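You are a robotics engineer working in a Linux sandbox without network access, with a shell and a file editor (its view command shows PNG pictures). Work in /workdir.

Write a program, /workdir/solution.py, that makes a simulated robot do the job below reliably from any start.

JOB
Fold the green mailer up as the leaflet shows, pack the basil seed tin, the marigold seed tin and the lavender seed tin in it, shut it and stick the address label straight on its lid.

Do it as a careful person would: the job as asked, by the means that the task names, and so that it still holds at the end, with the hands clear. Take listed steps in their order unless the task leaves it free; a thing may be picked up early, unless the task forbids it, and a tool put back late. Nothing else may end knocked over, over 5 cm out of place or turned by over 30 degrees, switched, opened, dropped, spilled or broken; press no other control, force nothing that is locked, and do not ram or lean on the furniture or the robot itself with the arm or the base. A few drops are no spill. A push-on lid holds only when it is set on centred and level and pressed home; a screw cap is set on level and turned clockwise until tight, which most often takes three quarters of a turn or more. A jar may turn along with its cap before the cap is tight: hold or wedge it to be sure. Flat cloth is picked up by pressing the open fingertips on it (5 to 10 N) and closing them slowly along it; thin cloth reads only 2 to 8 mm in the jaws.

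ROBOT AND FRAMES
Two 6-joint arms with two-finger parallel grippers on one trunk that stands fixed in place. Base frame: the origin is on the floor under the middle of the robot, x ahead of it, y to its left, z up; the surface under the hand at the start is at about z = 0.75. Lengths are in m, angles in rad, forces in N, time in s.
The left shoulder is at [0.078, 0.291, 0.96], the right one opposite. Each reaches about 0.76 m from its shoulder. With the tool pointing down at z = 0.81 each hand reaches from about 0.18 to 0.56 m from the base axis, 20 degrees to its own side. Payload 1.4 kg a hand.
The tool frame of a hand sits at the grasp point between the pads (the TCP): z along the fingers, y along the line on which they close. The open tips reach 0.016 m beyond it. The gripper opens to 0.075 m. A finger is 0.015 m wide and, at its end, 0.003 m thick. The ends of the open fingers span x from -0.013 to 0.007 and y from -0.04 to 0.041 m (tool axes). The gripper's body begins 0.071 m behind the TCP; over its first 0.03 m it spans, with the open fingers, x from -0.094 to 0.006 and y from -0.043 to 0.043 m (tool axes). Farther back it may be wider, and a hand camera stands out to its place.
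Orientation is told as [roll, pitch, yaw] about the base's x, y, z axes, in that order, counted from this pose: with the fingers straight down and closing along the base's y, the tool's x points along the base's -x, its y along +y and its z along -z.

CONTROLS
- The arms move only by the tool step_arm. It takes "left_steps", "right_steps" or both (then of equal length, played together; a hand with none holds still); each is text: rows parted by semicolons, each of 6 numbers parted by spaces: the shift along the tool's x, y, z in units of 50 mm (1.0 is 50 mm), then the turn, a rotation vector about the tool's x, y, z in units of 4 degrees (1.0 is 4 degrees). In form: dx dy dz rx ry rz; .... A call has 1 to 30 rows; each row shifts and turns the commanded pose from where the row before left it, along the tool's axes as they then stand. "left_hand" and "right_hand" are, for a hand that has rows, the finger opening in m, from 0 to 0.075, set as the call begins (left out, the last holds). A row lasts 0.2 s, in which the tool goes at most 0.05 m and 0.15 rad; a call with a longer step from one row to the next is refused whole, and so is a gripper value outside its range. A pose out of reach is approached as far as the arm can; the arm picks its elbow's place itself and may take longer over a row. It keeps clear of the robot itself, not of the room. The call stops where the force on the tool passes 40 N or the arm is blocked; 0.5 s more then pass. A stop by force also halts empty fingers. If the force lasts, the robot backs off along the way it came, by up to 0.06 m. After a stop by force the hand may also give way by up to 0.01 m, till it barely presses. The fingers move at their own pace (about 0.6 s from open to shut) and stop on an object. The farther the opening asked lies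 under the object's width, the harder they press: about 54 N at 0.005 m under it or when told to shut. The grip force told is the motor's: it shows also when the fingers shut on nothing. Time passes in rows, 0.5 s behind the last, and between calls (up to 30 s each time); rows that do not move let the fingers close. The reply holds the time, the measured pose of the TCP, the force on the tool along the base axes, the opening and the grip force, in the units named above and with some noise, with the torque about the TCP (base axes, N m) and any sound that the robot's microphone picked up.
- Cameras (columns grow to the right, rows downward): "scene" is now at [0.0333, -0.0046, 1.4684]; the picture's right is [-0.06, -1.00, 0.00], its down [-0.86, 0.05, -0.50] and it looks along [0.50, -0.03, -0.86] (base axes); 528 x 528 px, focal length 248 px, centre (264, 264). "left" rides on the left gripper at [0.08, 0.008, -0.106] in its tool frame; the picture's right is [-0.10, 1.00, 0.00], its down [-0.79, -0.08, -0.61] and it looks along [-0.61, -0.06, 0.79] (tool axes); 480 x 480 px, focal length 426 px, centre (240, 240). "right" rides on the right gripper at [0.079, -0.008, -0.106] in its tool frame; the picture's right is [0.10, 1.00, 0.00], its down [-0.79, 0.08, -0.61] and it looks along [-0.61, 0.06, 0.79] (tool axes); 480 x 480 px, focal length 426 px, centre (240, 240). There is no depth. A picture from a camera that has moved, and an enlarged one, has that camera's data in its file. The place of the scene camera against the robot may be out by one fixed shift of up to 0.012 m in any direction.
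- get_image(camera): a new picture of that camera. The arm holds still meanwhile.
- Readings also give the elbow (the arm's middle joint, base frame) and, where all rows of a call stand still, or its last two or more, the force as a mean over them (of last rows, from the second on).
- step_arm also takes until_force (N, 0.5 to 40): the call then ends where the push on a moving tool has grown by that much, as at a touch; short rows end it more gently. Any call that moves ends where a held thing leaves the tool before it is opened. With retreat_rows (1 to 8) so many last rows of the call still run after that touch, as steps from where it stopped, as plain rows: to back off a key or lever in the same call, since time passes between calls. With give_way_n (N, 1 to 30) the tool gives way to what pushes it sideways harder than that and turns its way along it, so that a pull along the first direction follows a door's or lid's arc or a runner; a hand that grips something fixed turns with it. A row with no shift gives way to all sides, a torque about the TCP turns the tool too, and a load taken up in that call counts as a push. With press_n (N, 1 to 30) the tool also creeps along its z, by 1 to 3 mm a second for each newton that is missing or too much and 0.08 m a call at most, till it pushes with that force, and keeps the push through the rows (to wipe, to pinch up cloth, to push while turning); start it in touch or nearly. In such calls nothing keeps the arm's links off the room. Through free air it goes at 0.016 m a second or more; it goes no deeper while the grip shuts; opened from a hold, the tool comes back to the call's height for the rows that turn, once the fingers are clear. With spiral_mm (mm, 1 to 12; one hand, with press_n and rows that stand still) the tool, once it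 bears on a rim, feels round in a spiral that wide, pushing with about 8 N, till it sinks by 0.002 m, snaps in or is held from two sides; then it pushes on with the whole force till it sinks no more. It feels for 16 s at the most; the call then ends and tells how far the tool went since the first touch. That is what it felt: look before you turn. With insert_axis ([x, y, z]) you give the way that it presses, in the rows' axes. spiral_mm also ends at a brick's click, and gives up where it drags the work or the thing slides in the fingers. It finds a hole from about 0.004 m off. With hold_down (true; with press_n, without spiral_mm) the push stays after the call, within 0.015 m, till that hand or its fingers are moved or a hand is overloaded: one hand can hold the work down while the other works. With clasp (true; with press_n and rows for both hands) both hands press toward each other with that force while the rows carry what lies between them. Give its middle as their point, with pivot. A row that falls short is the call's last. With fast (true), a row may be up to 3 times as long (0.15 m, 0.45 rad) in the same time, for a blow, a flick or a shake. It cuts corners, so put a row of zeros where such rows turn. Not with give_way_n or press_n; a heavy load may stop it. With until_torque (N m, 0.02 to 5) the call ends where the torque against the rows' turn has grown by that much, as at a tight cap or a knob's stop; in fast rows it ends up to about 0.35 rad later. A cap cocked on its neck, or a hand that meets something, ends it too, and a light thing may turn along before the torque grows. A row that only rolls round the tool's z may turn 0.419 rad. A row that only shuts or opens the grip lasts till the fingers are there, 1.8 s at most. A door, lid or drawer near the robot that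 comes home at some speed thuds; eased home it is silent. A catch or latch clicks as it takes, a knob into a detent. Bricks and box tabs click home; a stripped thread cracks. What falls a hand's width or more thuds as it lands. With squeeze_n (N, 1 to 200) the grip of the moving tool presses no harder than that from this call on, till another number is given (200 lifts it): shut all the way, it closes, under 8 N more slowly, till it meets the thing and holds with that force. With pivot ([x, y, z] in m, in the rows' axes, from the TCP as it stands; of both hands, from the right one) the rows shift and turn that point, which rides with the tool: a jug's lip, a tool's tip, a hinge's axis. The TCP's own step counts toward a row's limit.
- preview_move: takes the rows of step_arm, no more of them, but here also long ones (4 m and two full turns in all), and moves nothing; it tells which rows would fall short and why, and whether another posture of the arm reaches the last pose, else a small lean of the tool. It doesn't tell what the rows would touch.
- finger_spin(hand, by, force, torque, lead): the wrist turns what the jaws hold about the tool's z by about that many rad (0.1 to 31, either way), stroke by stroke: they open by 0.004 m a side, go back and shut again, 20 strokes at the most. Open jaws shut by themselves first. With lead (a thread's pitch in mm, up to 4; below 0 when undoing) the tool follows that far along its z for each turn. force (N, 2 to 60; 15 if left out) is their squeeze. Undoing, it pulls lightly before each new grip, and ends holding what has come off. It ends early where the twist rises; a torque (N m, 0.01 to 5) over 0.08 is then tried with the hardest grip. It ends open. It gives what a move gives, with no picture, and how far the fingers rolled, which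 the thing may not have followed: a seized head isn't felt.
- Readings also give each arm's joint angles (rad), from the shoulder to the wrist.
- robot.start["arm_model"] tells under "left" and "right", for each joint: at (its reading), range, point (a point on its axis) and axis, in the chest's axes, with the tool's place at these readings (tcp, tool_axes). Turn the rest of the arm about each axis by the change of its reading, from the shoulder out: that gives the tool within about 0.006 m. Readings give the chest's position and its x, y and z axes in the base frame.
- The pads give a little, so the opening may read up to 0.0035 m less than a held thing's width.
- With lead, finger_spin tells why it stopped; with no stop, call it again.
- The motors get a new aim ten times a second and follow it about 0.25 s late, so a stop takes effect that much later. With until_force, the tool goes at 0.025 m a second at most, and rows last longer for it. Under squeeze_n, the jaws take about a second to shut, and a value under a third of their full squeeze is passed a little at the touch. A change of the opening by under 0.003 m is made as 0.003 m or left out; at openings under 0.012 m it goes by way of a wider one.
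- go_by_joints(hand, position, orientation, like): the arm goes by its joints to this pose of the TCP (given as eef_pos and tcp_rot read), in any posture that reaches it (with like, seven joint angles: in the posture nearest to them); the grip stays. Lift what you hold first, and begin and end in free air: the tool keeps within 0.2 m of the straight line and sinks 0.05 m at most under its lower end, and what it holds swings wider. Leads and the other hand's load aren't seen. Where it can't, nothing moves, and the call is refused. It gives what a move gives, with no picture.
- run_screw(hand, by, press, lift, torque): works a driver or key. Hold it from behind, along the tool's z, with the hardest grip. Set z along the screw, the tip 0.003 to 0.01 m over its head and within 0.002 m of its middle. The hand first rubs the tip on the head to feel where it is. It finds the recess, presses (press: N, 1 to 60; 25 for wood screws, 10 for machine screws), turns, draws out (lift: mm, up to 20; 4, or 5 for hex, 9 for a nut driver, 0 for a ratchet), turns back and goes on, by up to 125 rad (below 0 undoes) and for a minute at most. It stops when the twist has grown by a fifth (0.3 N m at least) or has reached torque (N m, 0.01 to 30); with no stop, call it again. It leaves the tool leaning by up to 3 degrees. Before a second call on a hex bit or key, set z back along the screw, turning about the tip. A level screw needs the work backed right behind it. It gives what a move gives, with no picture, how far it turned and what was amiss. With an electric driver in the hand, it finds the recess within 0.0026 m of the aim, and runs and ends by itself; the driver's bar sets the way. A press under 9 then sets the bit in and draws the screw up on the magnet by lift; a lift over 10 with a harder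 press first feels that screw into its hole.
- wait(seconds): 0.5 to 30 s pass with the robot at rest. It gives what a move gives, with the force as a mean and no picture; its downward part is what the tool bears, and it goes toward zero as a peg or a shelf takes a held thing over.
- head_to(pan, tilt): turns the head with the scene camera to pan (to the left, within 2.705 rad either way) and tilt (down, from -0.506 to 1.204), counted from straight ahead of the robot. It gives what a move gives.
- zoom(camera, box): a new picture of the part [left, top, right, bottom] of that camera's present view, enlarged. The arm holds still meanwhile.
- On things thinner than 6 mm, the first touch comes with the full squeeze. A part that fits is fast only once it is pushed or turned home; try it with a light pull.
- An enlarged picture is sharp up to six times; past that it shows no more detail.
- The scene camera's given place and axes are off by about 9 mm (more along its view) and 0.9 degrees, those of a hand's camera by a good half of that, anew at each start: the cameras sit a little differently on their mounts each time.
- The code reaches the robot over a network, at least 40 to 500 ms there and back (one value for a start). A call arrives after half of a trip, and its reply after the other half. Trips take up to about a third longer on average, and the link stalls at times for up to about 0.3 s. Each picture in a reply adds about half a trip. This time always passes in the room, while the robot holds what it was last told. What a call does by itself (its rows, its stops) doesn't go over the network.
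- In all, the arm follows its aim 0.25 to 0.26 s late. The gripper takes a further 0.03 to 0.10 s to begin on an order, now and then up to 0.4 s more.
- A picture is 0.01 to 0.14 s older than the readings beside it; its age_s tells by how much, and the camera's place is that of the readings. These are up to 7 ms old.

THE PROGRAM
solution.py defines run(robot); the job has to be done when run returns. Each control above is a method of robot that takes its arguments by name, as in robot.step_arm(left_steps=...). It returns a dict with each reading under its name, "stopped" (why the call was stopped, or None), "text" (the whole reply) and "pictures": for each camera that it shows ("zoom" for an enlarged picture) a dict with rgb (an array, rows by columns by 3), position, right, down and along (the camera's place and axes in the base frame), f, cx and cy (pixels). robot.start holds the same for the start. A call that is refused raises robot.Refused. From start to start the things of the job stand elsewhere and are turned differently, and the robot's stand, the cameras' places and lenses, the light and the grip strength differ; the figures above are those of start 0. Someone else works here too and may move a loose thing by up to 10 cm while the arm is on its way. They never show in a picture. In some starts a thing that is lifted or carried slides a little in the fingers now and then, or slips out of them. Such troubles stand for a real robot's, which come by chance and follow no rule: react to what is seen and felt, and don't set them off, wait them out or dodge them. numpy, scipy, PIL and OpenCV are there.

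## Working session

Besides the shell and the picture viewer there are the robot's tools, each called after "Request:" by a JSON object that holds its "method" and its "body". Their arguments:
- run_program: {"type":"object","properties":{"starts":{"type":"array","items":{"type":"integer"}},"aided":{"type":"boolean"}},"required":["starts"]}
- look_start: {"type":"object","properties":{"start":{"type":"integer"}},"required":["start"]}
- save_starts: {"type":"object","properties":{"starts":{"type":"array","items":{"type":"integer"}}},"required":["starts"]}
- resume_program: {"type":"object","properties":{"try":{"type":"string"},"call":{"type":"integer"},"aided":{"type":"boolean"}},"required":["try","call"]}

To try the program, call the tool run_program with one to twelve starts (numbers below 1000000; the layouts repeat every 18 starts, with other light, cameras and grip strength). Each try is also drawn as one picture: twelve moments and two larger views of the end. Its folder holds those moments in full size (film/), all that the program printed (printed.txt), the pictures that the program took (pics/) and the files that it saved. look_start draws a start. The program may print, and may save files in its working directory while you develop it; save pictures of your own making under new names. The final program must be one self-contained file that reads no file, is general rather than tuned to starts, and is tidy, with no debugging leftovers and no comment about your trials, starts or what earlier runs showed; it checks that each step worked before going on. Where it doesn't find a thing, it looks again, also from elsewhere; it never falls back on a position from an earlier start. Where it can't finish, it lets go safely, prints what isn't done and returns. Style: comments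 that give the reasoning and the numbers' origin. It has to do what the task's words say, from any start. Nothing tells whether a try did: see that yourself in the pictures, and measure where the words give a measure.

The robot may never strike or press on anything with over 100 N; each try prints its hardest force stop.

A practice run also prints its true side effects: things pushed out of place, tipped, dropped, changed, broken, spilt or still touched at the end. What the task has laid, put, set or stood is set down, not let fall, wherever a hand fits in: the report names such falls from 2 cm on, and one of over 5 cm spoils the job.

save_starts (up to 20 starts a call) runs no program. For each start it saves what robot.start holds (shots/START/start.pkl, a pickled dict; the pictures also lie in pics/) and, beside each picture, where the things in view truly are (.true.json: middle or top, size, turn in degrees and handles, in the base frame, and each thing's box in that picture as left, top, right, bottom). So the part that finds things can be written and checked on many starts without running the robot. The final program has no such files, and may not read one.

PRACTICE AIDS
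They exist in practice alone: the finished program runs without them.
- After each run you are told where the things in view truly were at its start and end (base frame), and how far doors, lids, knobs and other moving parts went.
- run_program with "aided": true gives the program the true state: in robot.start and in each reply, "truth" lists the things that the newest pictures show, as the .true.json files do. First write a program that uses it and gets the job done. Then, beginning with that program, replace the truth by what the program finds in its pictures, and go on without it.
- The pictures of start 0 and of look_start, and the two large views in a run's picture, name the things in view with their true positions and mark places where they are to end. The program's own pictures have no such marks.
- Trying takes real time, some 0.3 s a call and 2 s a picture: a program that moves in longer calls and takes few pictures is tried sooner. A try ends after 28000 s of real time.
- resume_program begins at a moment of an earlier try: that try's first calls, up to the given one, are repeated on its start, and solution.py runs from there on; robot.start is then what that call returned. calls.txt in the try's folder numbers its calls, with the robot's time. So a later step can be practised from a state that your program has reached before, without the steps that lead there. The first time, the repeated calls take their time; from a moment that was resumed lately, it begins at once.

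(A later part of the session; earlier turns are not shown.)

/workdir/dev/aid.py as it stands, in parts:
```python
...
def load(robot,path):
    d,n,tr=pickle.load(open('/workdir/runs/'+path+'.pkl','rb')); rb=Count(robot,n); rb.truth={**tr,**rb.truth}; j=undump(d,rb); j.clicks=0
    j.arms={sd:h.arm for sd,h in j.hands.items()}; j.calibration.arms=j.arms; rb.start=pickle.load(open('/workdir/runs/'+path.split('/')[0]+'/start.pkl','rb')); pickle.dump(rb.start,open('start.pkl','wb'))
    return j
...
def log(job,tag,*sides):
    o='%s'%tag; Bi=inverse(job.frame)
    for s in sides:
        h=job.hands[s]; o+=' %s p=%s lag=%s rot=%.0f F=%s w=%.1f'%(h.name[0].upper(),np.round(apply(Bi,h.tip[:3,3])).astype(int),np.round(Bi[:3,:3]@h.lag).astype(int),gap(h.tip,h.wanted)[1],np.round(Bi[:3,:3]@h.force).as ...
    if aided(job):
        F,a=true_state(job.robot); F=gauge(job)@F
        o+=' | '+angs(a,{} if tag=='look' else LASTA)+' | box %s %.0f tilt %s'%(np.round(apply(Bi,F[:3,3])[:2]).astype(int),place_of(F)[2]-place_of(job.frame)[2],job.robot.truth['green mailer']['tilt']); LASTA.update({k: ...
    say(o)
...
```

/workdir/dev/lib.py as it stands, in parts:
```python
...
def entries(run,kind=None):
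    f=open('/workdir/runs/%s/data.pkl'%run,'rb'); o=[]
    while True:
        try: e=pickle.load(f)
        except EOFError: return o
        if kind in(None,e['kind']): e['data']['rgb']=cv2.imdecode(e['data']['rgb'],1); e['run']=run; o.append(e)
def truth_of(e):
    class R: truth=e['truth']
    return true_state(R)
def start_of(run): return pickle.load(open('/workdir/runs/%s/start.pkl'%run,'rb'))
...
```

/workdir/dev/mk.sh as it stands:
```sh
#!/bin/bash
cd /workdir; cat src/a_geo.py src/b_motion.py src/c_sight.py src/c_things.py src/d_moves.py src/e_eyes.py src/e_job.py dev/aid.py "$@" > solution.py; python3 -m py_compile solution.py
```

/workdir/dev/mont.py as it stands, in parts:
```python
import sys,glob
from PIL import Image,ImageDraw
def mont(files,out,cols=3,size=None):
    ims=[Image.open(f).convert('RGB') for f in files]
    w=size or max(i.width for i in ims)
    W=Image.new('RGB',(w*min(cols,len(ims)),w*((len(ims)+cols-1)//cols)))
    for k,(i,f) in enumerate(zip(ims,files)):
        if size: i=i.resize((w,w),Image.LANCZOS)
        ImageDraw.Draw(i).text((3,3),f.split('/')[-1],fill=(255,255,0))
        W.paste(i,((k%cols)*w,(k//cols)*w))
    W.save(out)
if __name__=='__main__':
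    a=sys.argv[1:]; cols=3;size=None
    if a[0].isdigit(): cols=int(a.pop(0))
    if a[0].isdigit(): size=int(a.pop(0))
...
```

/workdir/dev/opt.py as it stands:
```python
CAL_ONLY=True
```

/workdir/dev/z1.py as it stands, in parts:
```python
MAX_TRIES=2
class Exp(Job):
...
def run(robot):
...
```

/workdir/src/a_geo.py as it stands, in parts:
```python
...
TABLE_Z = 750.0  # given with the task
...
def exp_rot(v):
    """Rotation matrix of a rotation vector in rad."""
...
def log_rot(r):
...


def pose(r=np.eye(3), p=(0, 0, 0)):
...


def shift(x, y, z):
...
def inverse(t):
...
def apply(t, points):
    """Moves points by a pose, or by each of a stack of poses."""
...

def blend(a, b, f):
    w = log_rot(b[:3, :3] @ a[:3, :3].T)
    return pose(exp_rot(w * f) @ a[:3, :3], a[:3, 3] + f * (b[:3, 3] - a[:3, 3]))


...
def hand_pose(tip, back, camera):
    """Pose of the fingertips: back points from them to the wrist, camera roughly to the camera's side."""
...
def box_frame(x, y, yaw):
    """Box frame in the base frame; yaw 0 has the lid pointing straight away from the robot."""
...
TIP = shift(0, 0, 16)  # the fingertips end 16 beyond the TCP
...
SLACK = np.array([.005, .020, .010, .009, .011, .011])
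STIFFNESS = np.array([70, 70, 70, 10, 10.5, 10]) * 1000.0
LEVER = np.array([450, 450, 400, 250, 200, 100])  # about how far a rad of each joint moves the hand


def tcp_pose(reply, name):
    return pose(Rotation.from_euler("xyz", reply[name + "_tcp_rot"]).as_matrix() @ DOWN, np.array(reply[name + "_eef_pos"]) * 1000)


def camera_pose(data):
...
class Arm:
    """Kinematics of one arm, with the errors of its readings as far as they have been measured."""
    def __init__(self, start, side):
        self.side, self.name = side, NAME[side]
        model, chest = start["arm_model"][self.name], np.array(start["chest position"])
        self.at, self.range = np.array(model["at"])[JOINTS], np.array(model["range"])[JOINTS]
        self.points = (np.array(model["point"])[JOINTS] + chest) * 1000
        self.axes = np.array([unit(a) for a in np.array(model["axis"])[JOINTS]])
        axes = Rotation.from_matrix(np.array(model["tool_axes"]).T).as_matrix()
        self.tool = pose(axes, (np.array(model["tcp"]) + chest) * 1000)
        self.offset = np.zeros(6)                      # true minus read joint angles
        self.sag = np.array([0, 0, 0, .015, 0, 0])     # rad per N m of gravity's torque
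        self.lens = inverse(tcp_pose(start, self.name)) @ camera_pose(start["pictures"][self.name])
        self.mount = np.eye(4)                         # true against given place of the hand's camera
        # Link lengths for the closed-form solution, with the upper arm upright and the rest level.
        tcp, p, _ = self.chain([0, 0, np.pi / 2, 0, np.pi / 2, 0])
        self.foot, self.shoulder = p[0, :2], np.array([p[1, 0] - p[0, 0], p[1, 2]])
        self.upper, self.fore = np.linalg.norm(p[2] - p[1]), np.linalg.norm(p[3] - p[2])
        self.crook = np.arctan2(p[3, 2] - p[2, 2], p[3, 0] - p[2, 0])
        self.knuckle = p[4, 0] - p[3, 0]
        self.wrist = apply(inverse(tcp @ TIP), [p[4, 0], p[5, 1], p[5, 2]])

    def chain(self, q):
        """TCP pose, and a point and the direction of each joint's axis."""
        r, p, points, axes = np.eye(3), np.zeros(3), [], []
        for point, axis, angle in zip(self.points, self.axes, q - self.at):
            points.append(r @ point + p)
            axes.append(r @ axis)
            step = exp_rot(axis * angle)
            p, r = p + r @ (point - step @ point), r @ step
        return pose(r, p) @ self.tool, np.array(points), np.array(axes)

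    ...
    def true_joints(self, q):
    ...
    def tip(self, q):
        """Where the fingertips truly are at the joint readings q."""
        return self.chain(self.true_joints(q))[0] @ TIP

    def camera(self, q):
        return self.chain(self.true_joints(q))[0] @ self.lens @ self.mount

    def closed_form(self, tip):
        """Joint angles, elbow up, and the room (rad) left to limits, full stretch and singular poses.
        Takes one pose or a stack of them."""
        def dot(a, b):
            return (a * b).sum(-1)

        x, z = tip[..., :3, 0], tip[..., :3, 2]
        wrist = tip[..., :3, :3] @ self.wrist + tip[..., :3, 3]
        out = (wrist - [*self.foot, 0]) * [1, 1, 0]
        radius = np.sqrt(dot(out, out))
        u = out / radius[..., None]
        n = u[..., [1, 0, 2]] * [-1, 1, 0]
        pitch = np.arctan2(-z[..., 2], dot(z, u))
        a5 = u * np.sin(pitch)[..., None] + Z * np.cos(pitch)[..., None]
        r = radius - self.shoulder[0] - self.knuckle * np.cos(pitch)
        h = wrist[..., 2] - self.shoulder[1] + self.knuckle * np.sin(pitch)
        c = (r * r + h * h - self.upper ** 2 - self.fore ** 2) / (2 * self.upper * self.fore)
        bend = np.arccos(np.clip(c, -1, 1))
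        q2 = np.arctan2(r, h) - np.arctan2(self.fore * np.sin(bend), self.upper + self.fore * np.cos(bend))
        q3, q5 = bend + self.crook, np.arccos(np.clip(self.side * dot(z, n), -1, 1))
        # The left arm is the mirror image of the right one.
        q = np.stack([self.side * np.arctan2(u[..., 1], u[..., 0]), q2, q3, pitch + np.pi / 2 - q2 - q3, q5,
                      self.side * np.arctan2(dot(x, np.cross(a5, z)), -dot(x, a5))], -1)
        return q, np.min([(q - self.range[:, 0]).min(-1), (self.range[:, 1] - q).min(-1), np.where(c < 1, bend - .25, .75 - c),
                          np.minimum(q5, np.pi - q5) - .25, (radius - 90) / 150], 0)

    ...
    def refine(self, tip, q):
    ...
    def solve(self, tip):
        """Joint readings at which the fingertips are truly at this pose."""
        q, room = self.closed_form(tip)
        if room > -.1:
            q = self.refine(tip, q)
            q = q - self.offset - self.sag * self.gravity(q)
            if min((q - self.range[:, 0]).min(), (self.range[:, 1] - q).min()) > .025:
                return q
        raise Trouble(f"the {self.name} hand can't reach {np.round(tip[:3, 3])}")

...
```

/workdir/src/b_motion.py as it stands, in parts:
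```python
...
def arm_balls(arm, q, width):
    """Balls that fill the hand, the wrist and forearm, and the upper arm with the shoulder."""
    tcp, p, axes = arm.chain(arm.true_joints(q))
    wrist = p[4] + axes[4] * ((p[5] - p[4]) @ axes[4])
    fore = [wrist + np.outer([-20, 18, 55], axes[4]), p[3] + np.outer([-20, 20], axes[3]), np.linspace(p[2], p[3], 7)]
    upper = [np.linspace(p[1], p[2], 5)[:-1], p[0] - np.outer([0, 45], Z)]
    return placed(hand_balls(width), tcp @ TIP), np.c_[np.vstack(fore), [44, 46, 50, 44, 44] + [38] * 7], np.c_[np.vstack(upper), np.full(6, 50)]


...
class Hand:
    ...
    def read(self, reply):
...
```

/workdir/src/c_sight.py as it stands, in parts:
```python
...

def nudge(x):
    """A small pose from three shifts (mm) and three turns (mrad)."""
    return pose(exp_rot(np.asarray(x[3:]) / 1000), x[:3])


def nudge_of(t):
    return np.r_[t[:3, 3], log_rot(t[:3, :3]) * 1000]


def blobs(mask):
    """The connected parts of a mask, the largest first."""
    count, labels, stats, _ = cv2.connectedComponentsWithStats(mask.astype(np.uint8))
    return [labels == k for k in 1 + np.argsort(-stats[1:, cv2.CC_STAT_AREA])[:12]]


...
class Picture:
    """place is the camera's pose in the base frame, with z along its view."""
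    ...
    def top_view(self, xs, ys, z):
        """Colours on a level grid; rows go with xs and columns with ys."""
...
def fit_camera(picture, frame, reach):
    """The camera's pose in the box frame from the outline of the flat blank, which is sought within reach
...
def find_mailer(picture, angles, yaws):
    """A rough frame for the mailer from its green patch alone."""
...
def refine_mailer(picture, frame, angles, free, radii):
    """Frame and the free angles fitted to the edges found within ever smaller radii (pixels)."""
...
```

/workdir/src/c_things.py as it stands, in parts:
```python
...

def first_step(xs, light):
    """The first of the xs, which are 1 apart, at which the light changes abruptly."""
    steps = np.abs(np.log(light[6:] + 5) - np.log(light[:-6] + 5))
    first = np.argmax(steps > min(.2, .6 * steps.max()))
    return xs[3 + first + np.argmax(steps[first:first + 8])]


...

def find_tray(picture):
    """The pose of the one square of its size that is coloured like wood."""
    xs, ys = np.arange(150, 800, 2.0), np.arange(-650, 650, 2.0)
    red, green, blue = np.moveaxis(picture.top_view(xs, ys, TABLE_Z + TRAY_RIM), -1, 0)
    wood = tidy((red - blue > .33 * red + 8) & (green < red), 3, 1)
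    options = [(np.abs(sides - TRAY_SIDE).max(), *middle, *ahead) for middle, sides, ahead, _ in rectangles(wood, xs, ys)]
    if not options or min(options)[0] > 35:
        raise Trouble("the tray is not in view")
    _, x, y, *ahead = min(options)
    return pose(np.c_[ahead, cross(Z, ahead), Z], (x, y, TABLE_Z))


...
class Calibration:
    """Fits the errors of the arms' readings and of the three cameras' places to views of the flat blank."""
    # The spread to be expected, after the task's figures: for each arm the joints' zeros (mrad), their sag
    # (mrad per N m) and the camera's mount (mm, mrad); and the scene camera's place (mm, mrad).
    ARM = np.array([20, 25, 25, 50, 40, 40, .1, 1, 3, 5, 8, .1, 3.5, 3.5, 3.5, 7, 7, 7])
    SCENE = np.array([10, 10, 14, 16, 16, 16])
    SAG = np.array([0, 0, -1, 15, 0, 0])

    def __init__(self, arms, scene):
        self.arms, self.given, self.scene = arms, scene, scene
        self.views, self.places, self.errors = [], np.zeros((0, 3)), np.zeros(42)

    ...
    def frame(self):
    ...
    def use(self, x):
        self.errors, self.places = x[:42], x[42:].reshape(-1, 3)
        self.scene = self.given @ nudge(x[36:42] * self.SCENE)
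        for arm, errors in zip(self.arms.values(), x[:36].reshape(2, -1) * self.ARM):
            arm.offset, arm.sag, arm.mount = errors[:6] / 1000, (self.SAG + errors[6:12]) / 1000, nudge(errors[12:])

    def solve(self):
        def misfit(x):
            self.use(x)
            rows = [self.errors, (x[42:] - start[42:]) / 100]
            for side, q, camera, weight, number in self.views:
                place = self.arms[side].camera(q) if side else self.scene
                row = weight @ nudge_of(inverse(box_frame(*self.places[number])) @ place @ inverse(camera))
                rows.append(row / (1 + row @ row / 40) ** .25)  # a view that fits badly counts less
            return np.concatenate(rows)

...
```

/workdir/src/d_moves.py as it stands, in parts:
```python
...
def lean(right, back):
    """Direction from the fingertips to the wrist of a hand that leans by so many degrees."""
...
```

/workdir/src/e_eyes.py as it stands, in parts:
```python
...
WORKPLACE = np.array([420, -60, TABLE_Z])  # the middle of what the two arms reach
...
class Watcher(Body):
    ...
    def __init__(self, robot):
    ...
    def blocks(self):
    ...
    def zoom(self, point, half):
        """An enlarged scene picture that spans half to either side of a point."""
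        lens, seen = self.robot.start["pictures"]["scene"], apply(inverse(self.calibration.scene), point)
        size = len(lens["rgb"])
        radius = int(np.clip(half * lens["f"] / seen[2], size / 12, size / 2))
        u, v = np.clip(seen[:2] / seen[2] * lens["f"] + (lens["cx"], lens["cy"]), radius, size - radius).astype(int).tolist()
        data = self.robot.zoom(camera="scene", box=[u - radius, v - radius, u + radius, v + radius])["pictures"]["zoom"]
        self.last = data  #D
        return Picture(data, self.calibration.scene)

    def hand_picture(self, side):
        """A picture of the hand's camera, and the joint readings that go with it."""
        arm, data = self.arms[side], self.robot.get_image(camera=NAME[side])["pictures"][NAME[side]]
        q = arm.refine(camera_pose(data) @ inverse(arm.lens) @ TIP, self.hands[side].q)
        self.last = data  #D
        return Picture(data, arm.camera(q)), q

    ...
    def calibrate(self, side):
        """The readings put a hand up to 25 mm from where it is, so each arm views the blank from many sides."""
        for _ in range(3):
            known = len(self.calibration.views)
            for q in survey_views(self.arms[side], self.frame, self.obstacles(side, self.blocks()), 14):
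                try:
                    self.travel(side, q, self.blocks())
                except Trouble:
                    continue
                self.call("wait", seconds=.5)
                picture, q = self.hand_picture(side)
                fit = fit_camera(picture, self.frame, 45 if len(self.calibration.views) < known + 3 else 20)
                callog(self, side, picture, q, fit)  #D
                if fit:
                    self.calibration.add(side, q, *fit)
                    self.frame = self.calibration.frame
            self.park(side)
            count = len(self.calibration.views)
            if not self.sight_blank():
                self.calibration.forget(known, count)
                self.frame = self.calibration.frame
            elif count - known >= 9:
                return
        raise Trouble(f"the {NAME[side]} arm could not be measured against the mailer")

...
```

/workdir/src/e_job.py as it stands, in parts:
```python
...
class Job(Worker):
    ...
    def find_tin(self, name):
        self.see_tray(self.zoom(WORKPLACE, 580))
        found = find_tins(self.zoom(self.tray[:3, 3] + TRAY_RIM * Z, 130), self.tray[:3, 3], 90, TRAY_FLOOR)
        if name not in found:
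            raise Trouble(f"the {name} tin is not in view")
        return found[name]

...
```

```bash
cd /workdir; python3 - <<'EOF'
p='/workdir/src/a_geo.py'; s=open(p).read()
s=s.replace('''        self.offset = np.zeros(6)                      # true minus read joint angles
        self.sag = np.array([0, 0, 0, .015, 0, 0])     # rad per N m of gravity's torque
        self.lens = inverse(tcp_pose(start, self.name)) @ camera_pose(start["pictures"][self.name])
        self.mount = np.eye(4)                         # true against given place of the hand's camera
''','''        self.lens = inverse(tcp_pose(start, self.name)) @ camera_pose(start["pictures"][self.name])
        self.set_errors(np.zeros(24))
''')
s=s.replace('''    def chain(self, q):
        """TCP pose, and''','''    def set_errors(self, x):
        """x counts in spreads from what is usual."""
        offset, sag, mount, stand = USUAL_ERRORS + ERROR_SPREADS * x.reshape(4, 6)
        self.offset, self.sag, self.mount = offset / 1000, sag / 1000, nudge(mount)
        self.stand = shift(*self.points[0]) @ nudge(stand) @ shift(*-self.points[0])
        self.unstand = inverse(self.stand)

    def chain(self, q):
        """TCP pose, and''')
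s=s.replace('''        return self.chain(self.true_joints(q))[0] @ TIP

    def camera(self, q):
        return self.chain(self.true_joints(q))[0] @ self.lens @ self.mount
''','''        return self.stand @ self.chain(self.true_joints(q))[0] @ TIP

    def camera(self, q):
        return self.tip(q) @ inverse(TIP) @ self.lens @ self.mount
''')
s=s.replace('''        """Joint angles, elbow up, and the room (rad) left to limits, full stretch and singular poses.
        Takes one pose or a stack of them."""
        def dot(a, b):
            return (a * b).sum(-1)

''','''        """True joint angles, elbow up, and the room (rad) left to limits, full stretch and singular poses.
        Takes one pose or a stack of them."""
        def dot(a, b):
            return (a * b).sum(-1)

        tip = self.unstand @ tip
''')
s=s.replace('''        return q, np.min([(q - self.range[:, 0]).min(-1), (self.range[:, 1] - q).min(-1), np.where(c < 1, bend - .25, .75 - c),
                          np.minimum(q5, np.pi - q5) - .25, (radius - 90) / 150], 0)''','''        low, high = self.range.T + self.offset
        return q, np.min([np.minimum(q - low, high - q).min(-1), np.where(c < 1, bend - .25, .75 - c),
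                          np.minimum(q5, np.pi - q5) - .25, (radius - 90) / 150], 0)''')
s=s.replace('''            q = self.refine(tip, q)
            q = q - self.offset''','''            q = self.refine(self.unstand @ tip, q)
            q = q - self.offset''')
s=s.replace('''LEVER = np.array([450, 450, 400, 250, 200, 100])  # about how far a rad of each joint moves the hand
''','''LEVER = np.array([450, 450, 400, 250, 200, 100])  # about how far a rad of each joint moves the hand
# How an arm differs from its readings, from fits to hand pictures. The rows: the joints' zeros (mrad), their
# sag (mrad per N m), and the places of the hand's camera and of the whole arm (mm and mrad).
USUAL_ERRORS = np.array([[0, 0, 5, 0, 0, 0], [0, .8, .8, 8.5, 4, 0], [0, 0, 0, 0, 0, 0], [5, 0, -3, 0, -18, 0]])
ERROR_SPREADS = np.array([[10, 10, 12, 50, 30, 60], [.1, .7, 1.5, 3, 5, .1], [4, 4, 7, 5, 5, 5], [14, 5, 3, 6, 3, .1]])
PLAY = np.array([1.5, 1.2, .3, 0, 1.3, 1.5]) / 1000  # rad by which a joint trails its motor
''')
s=s.replace('''def blend(a, b, f):''','''def nudge(x):
    """A small pose from three shifts (mm) and three turns (mrad)."""
    return pose(exp_rot(np.asarray(x[3:]) / 1000), x[:3])


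def nudge_of(t):
    return np.r_[t[:3, 3], log_rot(t[:3, :3]) * 1000]


def blend(a, b, f):''')
open(p,'w').write(s)
p='/workdir/src/c_sight.py'; s=open(p).read()
a=s.index('def nudge(x)'); b=s.index('def blobs'); s=s[:a]+s[b:]
open(p,'w').write(s)
p='/workdir/src/b_motion.py'; s=open(p).read()
s=s.replace('''    tcp, p, axes = arm.chain(arm.true_joints(q))
    wrist =''','''    tcp, p, axes = arm.chain(arm.true_joints(q))
    tcp, p = arm.stand @ tcp, apply(arm.stand, p)
    wrist =''')
open(p,'w').write(s)
p='/workdir/src/c_things.py'; s=open(p).read()
a=s.index('    # The spread to be expected'); b=s.index('    def __init__(self, arms, scene)')
s=s[:a]+'''    SCENE = np.array([10, 10, 14, 16, 16, 16])  # spread of the scene camera's place (mm, mrad), after the task's figures

'''+s[b:]
s=s.replace("np.zeros(42)","np.zeros(54)").replace('''        self.errors, self.places = x[:42], x[42:].reshape(-1, 3)
        self.scene = self.given @ nudge(x[36:42] * self.SCENE)
        for arm, errors in zip(self.arms.values(), x[:36].reshape(2, -1) * self.ARM):
            arm.offset, arm.sag, arm.mount = errors[:6] / 1000, (self.SAG + errors[6:12]) / 1000, nudge(errors[12:])
''','''        self.errors, self.places = x[:54], x[54:].reshape(-1, 3)
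        self.scene = self.given @ nudge(x[:6] * self.SCENE)
        for arm, errors in zip(self.arms.values(), x[6:54].reshape(2, -1)):
            arm.set_errors(errors)
''').replace("(x[42:] - start[42:]) / 100","(x - start)[54:] / 100")
open(p,'w').write(s)
p='/workdir/src/e_eyes.py'; s=open(p).read()
s=s.replace('''        self.last = data  #D
        return Picture(data, arm.camera(q)), q''','''        q = q - PLAY * self.hands[side].lead / SLACK
        self.last = data  #D
        return Picture(data, arm.camera(q)), q''')
open(p,'w').write(s)
EOF
grep -n "closed_form\|\.offset\|arm.chain" src/*.py | grep -v "^src/a_geo"; cat > dev/c6.py <<'EOF'
exec(open('/workdir/dev/lib.py').read())
def jac(f,n):
    f0=f(np.zeros(n)); return np.array([nudge_of(f(np.eye(n)[i]*.01)@inverse(f0))*100 for i in range(n)]).T
def analyse(run,side,views=None,finger=False):
    arm=Arm(start_of(run),side); E=[e for e in entries(run,'cal') if e['side']==side and e['fit'] is not None]; F=truth_of(E[0])[0]; Fi=inverse(F)
    H=np.eye(24)
    def cam(q):
        def f(x): arm.set_errors(x); return Fi@arm.camera(q)
        return f
    for e in E:
        J=jac(cam(e['q']),24); H+=J.T@np.linalg.inv(e['fit'][1]*.25+np.diag([1,1,1,9,9,9]))@J
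    if finger:
        t=apply(inverse(arm.lens)@TIP,(0,0,0))
        def f(x): arm.set_errors(x); return shift(*apply(inverse(arm.mount),t))
        J=jac(f,24)[:3]; H+=J.T@J/.4**2
    C=np.linalg.inv(H); rng=np.random.default_rng(0); o=[]; arm.set_errors(np.zeros(24))
    while len(o)<60:
        T=hand_pose((rng.uniform(230,480),rng.uniform(-280,150),rng.uniform(750,850)),lean(*rng.uniform(-40,40,2)),rng.normal(size=3)); arm.set_errors(np.zeros(24)); q,room=arm.closed_form(T)
        if room<.1: continue
        def f(x): arm.set_errors(x); return shift(*arm.tip(q)[:3,3])
        J=jac(f,24)[:3]; o.append(np.diag(J@C@J.T))
    return np.sqrt(np.mean(o,0)).round(2),np.sqrt(np.max(o,0)).round(2)
np.set_printoptions(precision=2)
for run in['074_start27','074_start35']:
    for side in(1,-1): print(run,side,analyse(run,side),analyse(run,side,finger=True))
EOF
python3 dev/c6.py
```

```text
src/b_motion.py:36:    tcp, p, axes = arm.chain(arm.true_joints(q))
src/b_motion.py:138:            rating[left] = np.minimum(rating[left], self.arms[side].closed_form(frames[left] @ tip)[1] / .3)
src/b_motion.py:155:                hand, fore, upper = arm_balls(arm, arm.closed_form(box_frame(*place) @ tip)[0] - arm.offset, width)
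src/b_motion.py:258:            aims.append(self.arm.chain(target + self.lead)[0])
src/b_motion.py:374:            tcps = [hand.arm.chain(q)[0] for q in fine]
src/b_motion.py:382:            tcp = hand.arm.chain(goal)[0]
src/c_sight.py:154:        self.offsets = offsets[best] + .5 * np.clip(.5 * (before - after) / np.minimum(before - 2 * self.strength + after, -1e-6), -1, 1)
src/c_sight.py:160:        return ((pixels - self.pixels[which]) * self.normals[which]).sum(1) - self.offsets[which]
src/c_things.py:158:        q, room = arm.closed_form(tip)
074_start27 1 (array([0.54, 0.49, 0.85]), array([0.79, 0.78, 1.08])) (array([0.5 , 0.46, 0.62]), array([0.78, 0.77, 0.84]))
074_start27 -1 (array([0.54, 0.62, 0.82]), array([1.09, 1.04, 1.15])) (array([0.52, 0.52, 0.6 ]), array([1.08, 1.01, 1.  ]))
074_start35 1 (array([0.65, 0.61, 0.82]), array([0.86, 0.99, 1.02])) (array([0.58, 0.59, 0.65]), array([0.84, 0.96, 0.9 ]))
074_start35 -1 (array([0.77, 0.76, 0.94]), array([1.72, 1.62, 1.56])) (array([0.71, 0.72, 0.74]), array([1.7 , 1.6 , 1.44]))
```

```bash
cd /workdir; python3 dev/mont.py 4 400 runs/074_start27/pics/006_zoom.png runs/074_start29/pics/006_zoom.png runs/074_start35/pics/006_zoom.png runs/074_start40/pics/006_zoom.png
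```

```text
(no output)
```

View /workdir/view/a.png

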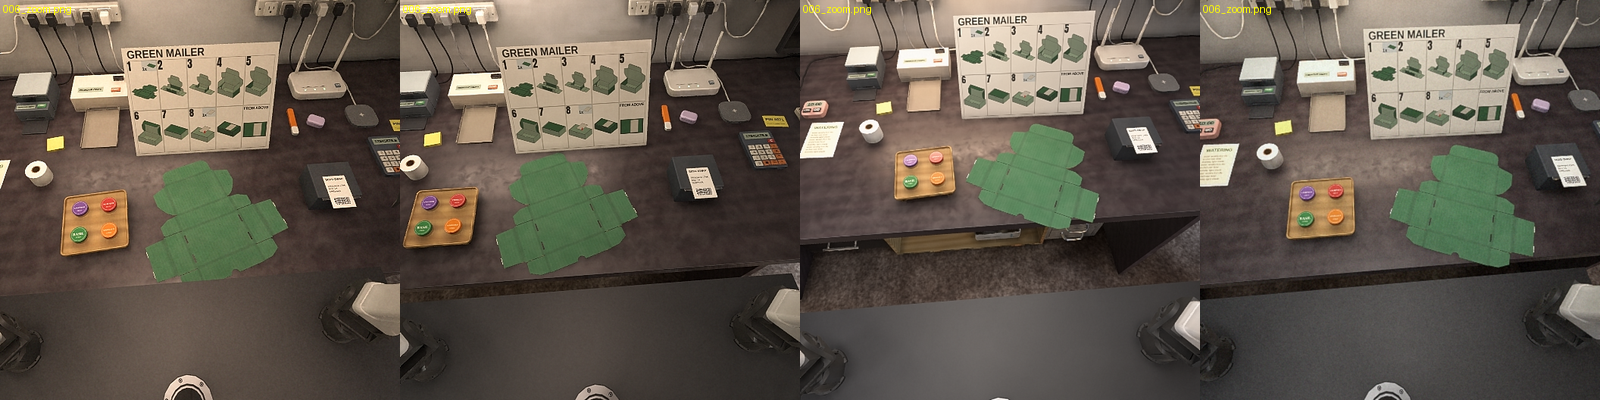

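```bash
cd /workdir; python3 - <<'EOF'
p='/workdir/src/c_things.py'; s=open(p).read()
a=s.index('def first_step'); b=s.index('def find_tray')
s=s[:a]+'''def first_step(xs, steps, least):
    """Where the first great step lies; each of the steps spans 10 of the xs. The last x if there is none."""
    first = np.argmax(steps > least)
    return xs[5 + first + np.argmax(steps[first:first + 12])] if steps.max() > least else xs[-1]


def find_table_edge(picture, frame):
    """The first line across the whole table on the way from the mailer to the robot, whose plate hides all within 195."""
    xs = np.arange(frame[0, 3] - 20, 194, -1.0)
    light = np.log(picture.top_view(xs, np.arange(-450, 350, 4.0), TABLE_Z) + 10)
    return first_step(xs, np.abs(np.median(light[10:] - light[:-10], axis=1)).max(-1), .12)


def find_leaflet(picture, frame):
    """The x at which the wide, pale leaflet stands; only clutter lies beyond."""
    xs = np.arange(frame[0, 3] + 100, 900, 1.0)
    light = np.log(np.percentile(picture.top_view(xs, np.arange(-600, 400, 4.0), TABLE_Z).min(-1), 75, axis=1) + 10)
    return first_step(xs, light[10:] - light[:-10], .25)


'''+s[b:]
open(p,'w').write(s)
p='/workdir/src/e_eyes.py'; s=open(p).read()
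s=s.replace("self.zoom(WORKPLACE, 580)","self.overview()").replace('''    def hand_picture(''','''    def overview(self):
        return self.zoom(WORKPLACE, 660)

    def hand_picture(''').replace("self.blocks()), 14)","self.blocks()), 16)").replace("count - known >= 9","count - known >= 10")
open(p,'w').write(s)
p='/workdir/src/e_job.py'; s=open(p).read()
s=s.replace("self.zoom(WORKPLACE, 580)","self.overview()")
open(p,'w').write(s)
EOF
cat > dev/v2.py <<'EOF'
exec(open('/workdir/dev/lib.py').read()); sys.path.insert(0,'/workdir/dev'); from chk import LAY
from PIL import Image
def pic(run,n):
    d=json.load(open(f'/workdir/runs/{run}/pics/{n}.json')); d['rgb']=np.array(Image.open(f'/workdir/runs/{run}/pics/{n}.png').convert('RGB')); return d
for run in['073_start%d'%s for s in range(18,24)]+['074_start%d'%s for s in(27,29,35,40)]:
    L=LAY[int(run.split('start')[1])%18]; d=pic(run,'006_zoom'); W=Picture(d,camera_pose(d)); F=find_mailer(W,{},range(-180,180,6)); d2=pic(run,'007_zoom')
    P=Picture(d2,camera_pose(d2)); F2,_=refine_mailer(P,F,{},[],(20,12,6,3)); cam,cov=fit_camera(P,F2,12); tr=box_frame(*L['box']); W2=Picture(d,tr@cam)
    xs=np.arange(tr[0,3]-20,194,-1.); light=np.log(W2.top_view(xs,np.arange(-450,350,4.),750)+10); st=np.abs(np.median(light[10:]-light[:-10],axis=1)).max(-1); e=find_table_edge(W2,tr)
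    print(run,L['edge'],'raw %.0f'%(find_table_edge(W,F)-F2[0,3]+tr[0,3]),'cal %.0f'%e,'peak %.2f before %.2f'%(st.max(),st[xs[5:-5]>e+12].max()),'leaf %.0f'%(find_leaflet(W2,tr)-L['edge']))
EOF
python3 dev/v2.py
```

```text
073_start18 272.0 raw 271 cal 269 peak 0.85 before 0.03 leaf 415
073_start19 271.0 raw 269 cal 271 peak 0.90 before 0.02 leaf 405
073_start20 271.0 raw 271 cal 271 peak 0.83 before 0.02 leaf 415
073_start21 321.0 raw 320 cal 320 peak 0.94 before 0.04 leaf 414
073_start22 221.0 raw 225 cal 222 peak 0.60 before 0.03 leaf 413
073_start23 271.0 raw 264 cal 271 peak 0.81 before 0.03 leaf 418
074_start27 170.0 raw 186 cal 195 peak 0.02 before 0.02 leaf 418
074_start29 221.0 raw 224 cal 220 peak 0.56 before 0.02 leaf 405
074_start35 371.0 raw 372 cal 369 peak 0.68 before 0.03 leaf 405
074_start40 221.0 raw 220 cal 217 peak 0.79 before 0.04 leaf 414
```

```bash
cd /workdir; echo "CAL_ONLY=False" > dev/opt.py; dev/mk.sh dev/z1.py dev/opt.py
```

```text
(no output)
```

Request:
{"method": "run_program", "body": {"starts": [27,35,36,40], "aided": true}}

```text
start 27: the program ran to its end; ended at 1106 s after 557 calls; force stops 0; side effects: none; picture: runs/075_start27/film.png
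truly, at the start (base frame, m): green mailer middle [0.296, -0.103, 0.751], turned -72.0 degrees; basil seed tin middle [0.317, 0.255, 0.782], turned -85.0 degrees; green mailer inside top [0.3, -0.102, 0.752], turned -72.0 degrees; marigold seed tin middle [0.323, 0.179, 0.782], turned -85.0 degrees; lavender seed tin middle [0.393, 0.261, 0.782], turned -85.0 degrees; address label middle [0.373, -0.427, 0.825], turned -90.0 degrees; green mailer right outer wall middle [0.331, -0.209, 0.751], turned to -0.0 degrees (shut 90.0, open 0.0); green mailer front wall middle [0.222, -0.128, 0.751], turned to 0.0 degrees (shut 90.0, open 0.0); green mailer right front ear middle [0.256, -0.229, 0.751], turned to -0.0 degrees (shut 90.0, open 0.0); green mailer right wall top middle [0.339, -0.234, 0.751], turned to 0.0 degrees (shut 90.0, open 0.0); green mailer back wall middle [0.37, -0.078, 0.751], turned to -0.0 degrees (shut 90.0, open 0.0); green mailer right back ear middle [0.402, -0.18, 0.751], turned to 0.0 degrees (shut 90.0, open 0.0); green mailer right inner wall middle [0.348, -0.26, 0.751], turned to 0.0 degrees (shut 90.0, open 0.0); tomato seed tin middle [0.399, 0.186, 0.782], turned -85.0 degrees; seed tin tray middle [0.358, 0.22, 0.765], turned -85.0 degrees; green mailer left outer wall middle [0.261, 0.002, 0.751], turned to -0.0 degrees (shut 90.0, open 0.0)
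truly, at the end (base frame, m): green mailer middle [0.409, -0.056, 0.751], turned -91.0 degrees; basil seed tin middle [0.317, 0.255, 0.782], turned -85.0 degrees; green mailer inside top [0.413, -0.056, 0.752], turned -91.0 degrees; marigold seed tin middle [0.323, 0.179, 0.782], turned -85.0 degrees; lavender seed tin middle [0.393, 0.261, 0.782], turned -85.0 degrees; address label middle [0.373, -0.427, 0.825], turned -90.0 degrees; label feeder middle [0.408, -0.427, 0.787], turned -90.0 degrees; seed tin tray middle [0.358, 0.22, 0.765], turned -85.0 degrees; green mailer right inner wall middle [0.405, -0.221, 0.752], turned to 0.0 degrees (shut 90.0, open 0.0); label roll middle [0.525, 0.4, 0.772], turned 180.0 degrees; calculator zero key middle [0.466, -0.644, 0.766], slid to -0.0 (shut 0.0, open 0.002); green mailer right front ear middle [0.348, -0.161, 0.774], turned to -0.9 degrees (shut 90.0, open 0.0); tomato seed tin middle [0.399, 0.186, 0.782], turned -85.0 degrees; calculator point key middle [0.466, -0.668, 0.766], slid to -0.0 (shut 0.0, open 0.002); calculator one key middle [0.487, -0.644, 0.766], slid to -0.0 (shut 0.0, open 0.002); green mailer right wall top middle [0.405, -0.194, 0.752], turned to 0.0 degrees (shut 90.0, open 0.0)
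truly, parts that move: green mailer right outer wall turns from 90 (shut) to 0 (open) degrees: -0 at the start, -0 to 0.9 on the way, 0.7 at the end; green mailer front wall turns from 90 (shut) to 0 (open) degrees: 0 at the start, 0 to 139.7 on the way, 79.5 at the end; green mailer right front ear turns from 90 (shut) to 0 (open) degrees: -0 at the start, -4.4 to -0 on the way, -0.9 at the end; green mailer right wall top turns from 90 (shut) to 0 (open) degrees: 0 at the start, 0 to 0 on the way, 0 at the end; green mailer back wall turns from 90 (shut) to 0 (open) degrees: -0 at the start, -0 to 148.7 on the way, 79.2 at the end; green mailer right back ear turns from 90 (shut) to 0 (open) degrees: 0 at the start, -12.3 to 0.6 on the way, -12.3 at the end; green mailer right inner wall turns from 90 (shut) to 0 (open) degrees: 0 at the start, 0 to 0 on the way, 0 at the end; green mailer left outer wall turns from 90 (shut) to 0 (open) degrees: -0 at the start, -0 to 0.8 on the way, 0.6 at the end
While trying to fold in the right front ear: the mailer can't be moved from where it lies
While trying to fold in the right front ear: the mailer can't be moved from where it lies
GAVE UP could not fold in the right front ear

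start 35: the program ran to its end; ended at 838 s after 464 calls; force stops 0; side effects: none; picture: runs/075_start35/film.png
truly, at the start (base frame, m): green mailer middle [0.482, -0.14, 0.751], turned -115.0 degrees; basil seed tin middle [0.507, 0.204, 0.782], turned -86.0 degrees; green mailer inside top [0.486, -0.142, 0.752], turned -115.0 degrees; marigold seed tin middle [0.512, 0.128, 0.782], turned -86.0 degrees; lavender seed tin middle [0.583, 0.21, 0.782], turned -86.0 degrees; address label middle [0.574, -0.47, 0.825], turned -90.0 degrees; green mailer right front ear middle [0.367, -0.204, 0.751], turned to -0.0 degrees (shut 90.0, open 0.0); green mailer front wall middle [0.412, -0.107, 0.751], turned to 0.0 degrees (shut 90.0, open 0.0); green mailer right outer wall middle [0.435, -0.241, 0.751], turned to -0.0 degrees (shut 90.0, open 0.0); green mailer right wall top middle [0.423, -0.265, 0.751], turned to 0.0 degrees (shut 90.0, open 0.0); green mailer right inner wall middle [0.412, -0.29, 0.751], turned to 0.0 degrees (shut 90.0, open 0.0); green mailer left front ear middle [0.459, -0.011, 0.751], turned to -0.0 degrees (shut 90.0, open 0.0); green mailer right back ear middle [0.506, -0.27, 0.751], turned to 0.0 degrees (shut 90.0, open 0.0); green mailer back wall middle [0.553, -0.174, 0.751], turned to -0.0 degrees (shut 90.0, open 0.0); green mailer left outer wall middle [0.53, -0.04, 0.751], turned to -0.0 degrees (shut 90.0, open 0.0); green mailer left wall top middle [0.542, -0.015, 0.751], turned to 0.0 degrees (shut 90.0, open 0.0)
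truly, at the end (base frame, m): green mailer middle [0.518, -0.138, 0.751], turned -67.0 degrees; basil seed tin middle [0.507, 0.204, 0.782], turned -86.0 degrees; green mailer inside top [0.522, -0.137, 0.752], turned -67.0 degrees; marigold seed tin middle [0.512, 0.128, 0.782], turned -86.0 degrees; lavender seed tin middle [0.583, 0.21, 0.782], turned -86.0 degrees; address label middle [0.574, -0.47, 0.825], turned -90.0 degrees; green mailer right front ear middle [0.489, -0.267, 0.751], turned to 0.0 degrees (shut 90.0, open 0.0); label feeder middle [0.61, -0.47, 0.787], turned -90.0 degrees; green mailer front wall middle [0.446, -0.169, 0.751], turned to 0.1 degrees (shut 90.0, open 0.0)
truly, parts that move: green mailer right front ear turns from 90 (shut) to 0 (open) degrees: -0 at the start, -0 to -0 on the way, 0 at the end; green mailer front wall turns from 90 (shut) to 0 (open) degrees: 0 at the start, 0 to 0.1 on the way, 0.1 at the end; green mailer right outer wall turns from 90 (shut) to 0 (open) degrees: -0 at the start, -0 to 0.1 on the way, 0 at the end; green mailer right wall top turns from 90 (shut) to 0 (open) degrees: 0 at the start, 0 to 0.2 on the way, 0.2 at the end; green mailer right inner wall turns from 90 (shut) to 0 (open) degrees: 0 at the start, 0 to 0 on the way, -0 at the end; green mailer left front ear turns from 90 (shut) to 0 (open) degrees: -0 at the start, -0 to 0.1 on the way, 0.1 at the end; green mailer right back ear turns from 90 (shut) to 0 (open) degrees: 0 at the start, 0 to 0.1 on the way, 0.1 at the end; green mailer back wall turns from 90 (shut) to 0 (open) degrees: -0 at the start, -0 to -0 on the way, -0 at the end
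While trying to fold up the front wall: the mailer could not be brought within reach
While trying to fold up the front wall: the mailer could not be brought within reach
GAVE UP could not fold up the front wall

start 36: the program ran to its end; ended at 601 s after 315 calls; force stops 0; side effects: none; picture: runs/075_start36/film.png
truly, at the start (base frame, m): green mailer middle [0.395, -0.069, 0.751], turned -108.0 degrees; basil seed tin middle [0.405, 0.325, 0.782], turned -89.0 degrees; green mailer inside top [0.399, -0.07, 0.752], turned -108.0 degrees; marigold seed tin middle [0.407, 0.249, 0.782], turned -89.0 degrees; lavender seed tin middle [0.481, 0.327, 0.782], turned -89.0 degrees; address label middle [0.474, -0.37, 0.825], turned -90.0 degrees; label feeder middle [0.51, -0.37, 0.787], turned -90.0 degrees; green mailer right inner wall middle [0.344, -0.226, 0.751], turned to 0.0 degrees (shut 90.0, open 0.0); green mailer right wall top middle [0.352, -0.2, 0.751], turned to 0.0 degrees (shut 90.0, open 0.0); green mailer right outer wall middle [0.361, -0.174, 0.751], turned to -0.0 degrees (shut 90.0, open 0.0); seed tin tray middle [0.444, 0.288, 0.765], turned -89.0 degrees; green mailer right back ear middle [0.435, -0.194, 0.751], turned to 0.0 degrees (shut 90.0, open 0.0); green mailer right front ear middle [0.289, -0.146, 0.751], turned to -0.0 degrees (shut 90.0, open 0.0); tomato seed tin middle [0.483, 0.251, 0.782], turned -89.0 degrees; green mailer right lid wing middle [0.515, -0.209, 0.751], turned to 0.0 degrees (shut 90.0, open 0.0); grey mouse middle [0.4, -0.8, 0.769], turned 145.0 degrees
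truly, at the end (base frame, m): green mailer middle [0.38, 0.067, 0.751], turned 176.0 degrees; basil seed tin middle [0.405, 0.325, 0.782], turned -89.0 degrees; green mailer inside top [0.379, 0.063, 0.752], turned 176.0 degrees; marigold seed tin middle [0.434, 0.262, 0.782], turned -90.0 degrees; lavender seed tin middle [0.481, 0.327, 0.782], turned -89.0 degrees; address label middle [0.474, -0.37, 0.825], turned -90.0 degrees; seed tin tray middle [0.444, 0.288, 0.765], turned -89.0 degrees; label feeder middle [0.51, -0.37, 0.787], turned -90.0 degrees; tomato seed tin middle [0.483, 0.251, 0.782], turned -89.0 degrees; green mailer right front ear middle [0.277, 0.132, 0.774], turned to -1.0 degrees (shut 90.0, open 0.0); grey mouse scroll wheel middle [0.417, -0.776, 0.777], turned to 0.0 degrees (shut 0.0, open 360.0); green mailer tuck flap middle [0.368, -0.084, 0.887], turned to 5.4 degrees (shut 90.0, open 0.0); calculator zero key middle [0.566, -0.594, 0.766], slid to -0.0 (shut 0.0, open 0.002); grey mouse middle [0.4, -0.8, 0.769], turned 145.0 degrees; green mailer front wall middle [0.384, 0.124, 0.775], turned to 81.0 degrees (shut 90.0, open 0.0); calculator point key middle [0.566, -0.618, 0.766], slid to -0.0 (shut 0.0, open 0.002)
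truly, parts that move: green mailer right inner wall turns from 90 (shut) to 0 (open) degrees: 0 at the start, 0 to 0 on the way, 0 at the end; green mailer right wall top turns from 90 (shut) to 0 (open) degrees: 0 at the start, 0 to 0.1 on the way, 0.1 at the end; green mailer right outer wall turns from 90 (shut) to 0 (open) degrees: -0 at the start, -0 to 0.5 on the way, -0 at the end; green mailer right back ear turns from 90 (shut) to 0 (open) degrees: 0 at the start, -17.6 to 0.7 on the way, -17.6 at the end; green mailer right front ear turns from 90 (shut) to 0 (open) degrees: -0 at the start, -3.7 to -0 on the way, -1 at the end; green mailer right lid wing turns from 90 (shut) to 0 (open) degrees: 0 at the start, 0 to 0.8 on the way, 0.8 at the end; calculator zero key slides from 0 (shut) to 2 (open) mm: -0 at the start, -0 to -0 on the way, -0 at the end; green mailer front wall turns from 90 (shut) to 0 (open) degrees: 0 at the start, 0 to 139.4 on the way, 81 at the end
While trying to fold up the front wall: a move was stopped: stopped in row 5 (left hand): the arm was blocked (hand on something outside); the commanded pose is now the measured one
While trying to fold in the right front ear: the left hand can't reach [440. 129. 823.]
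While trying to fold in the right front ear: the left hand can't reach [440. 129. 823.]
GAVE UP could not fold in the right front ear

start 40: the program ran to its end; ended at 851 s after 472 calls; force stops 0; side effects: none; picture: runs/075_start40/film.png
truly, at the start (base frame, m): green mailer middle [0.336, -0.229, 0.751], turned -111.0 degrees; basil seed tin middle [0.356, 0.179, 0.782], turned -90.0 degrees; green mailer inside top [0.339, -0.23, 0.752], turned -111.0 degrees; marigold seed tin middle [0.356, 0.103, 0.782], turned -90.0 degrees; lavender seed tin middle [0.432, 0.18, 0.782], turned -90.0 degrees; address label middle [0.424, -0.52, 0.825], turned -90.0 degrees; green mailer right outer wall middle [0.296, -0.332, 0.751], turned to -0.0 degrees (shut 90.0, open 0.0); green mailer right wall top middle [0.286, -0.358, 0.751], turned to 0.0 degrees (shut 90.0, open 0.0); green mailer right back ear middle [0.369, -0.356, 0.751], turned to 0.0 degrees (shut 90.0, open 0.0); green mailer right front ear middle [0.226, -0.3, 0.751], turned to -0.0 degrees (shut 90.0, open 0.0); green mailer right inner wall middle [0.276, -0.383, 0.751], turned to 0.0 degrees (shut 90.0, open 0.0); green mailer back wall middle [0.409, -0.257, 0.751], turned to -0.0 degrees (shut 90.0, open 0.0); green mailer front wall middle [0.263, -0.201, 0.751], turned to 0.0 degrees (shut 90.0, open 0.0); green mailer right lid wing middle [0.448, -0.375, 0.751], turned to 0.0 degrees (shut 90.0, open 0.0); green mailer lid middle [0.481, -0.285, 0.751], turned to -0.0 degrees (shut 90.0, open 0.0); green mailer left outer wall middle [0.376, -0.125, 0.751], turned to -0.0 degrees (shut 90.0, open 0.0)
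truly, at the end (base frame, m): green mailer middle [0.354, -0.157, 0.751], turned -110.0 degrees; basil seed tin middle [0.356, 0.179, 0.782], turned -90.0 degrees; green mailer inside top [0.358, -0.159, 0.752], turned -110.0 degrees; marigold seed tin middle [0.356, 0.103, 0.782], turned -90.0 degrees; lavender seed tin middle [0.432, 0.18, 0.782], turned -90.0 degrees; address label middle [0.424, -0.52, 0.825], turned -90.0 degrees; green mailer right inner wall middle [0.297, -0.312, 0.751], turned to -0.0 degrees (shut 90.0, open 0.0); green mailer right wall top middle [0.306, -0.287, 0.751], turned to -0.0 degrees (shut 90.0, open 0.0); green mailer right outer wall middle [0.316, -0.262, 0.751], turned to 0.0 degrees (shut 90.0, open 0.0); label feeder middle [0.46, -0.52, 0.787], turned -90.0 degrees; green mailer right front ear middle [0.245, -0.231, 0.751], turned to 0.0 degrees (shut 90.0, open 0.0); green mailer right back ear middle [0.389, -0.284, 0.751], turned to 0.1 degrees (shut 90.0, open 0.0); green mailer right lid wing middle [0.469, -0.302, 0.751], turned to 0.0 degrees (shut 90.0, open 0.0); green mailer front wall middle [0.28, -0.13, 0.751], turned to 0.1 degrees (shut 90.0, open 0.0); green mailer back wall middle [0.428, -0.185, 0.751], turned to -0.0 degrees (shut 90.0, open 0.0); green mailer lid middle [0.5, -0.211, 0.751], turned to 0.0 degrees (shut 90.0, open 0.0)
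truly, parts that move: green mailer right outer wall turns from 90 (shut) to 0 (open) degrees: -0 at the start, -0 to -0 on the way, 0 at the end; green mailer right wall top turns from 90 (shut) to 0 (open) degrees: 0 at the start, 0 to 0 on the way, -0 at the end; green mailer right back ear turns from 90 (shut) to 0 (open) degrees: 0 at the start, 0 to 0.1 on the way, 0.1 at the end; green mailer right front ear turns from 90 (shut) to 0 (open) degrees: -0 at the start, -0 to -0 on the way, 0 at the end; green mailer right inner wall turns from 90 (shut) to 0 (open) degrees: 0 at the start, 0 to 0 on the way, -0 at the end; green mailer back wall turns from 90 (shut) to 0 (open) degrees: -0 at the start, -0 to -0 on the way, -0 at the end; green mailer front wall turns from 90 (shut) to 0 (open) degrees: 0 at the start, 0 to 0.1 on the way, 0.1 at the end; green mailer right lid wing turns from 90 (shut) to 0 (open) degrees: 0 at the start, 0 to 0 on the way, 0 at the end
While trying to fold up the front wall: the mailer could not be brought within reach
While trying to fold up the front wall: the mailer could not be brought within reach
GAVE UP could not fold up the front wall
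```

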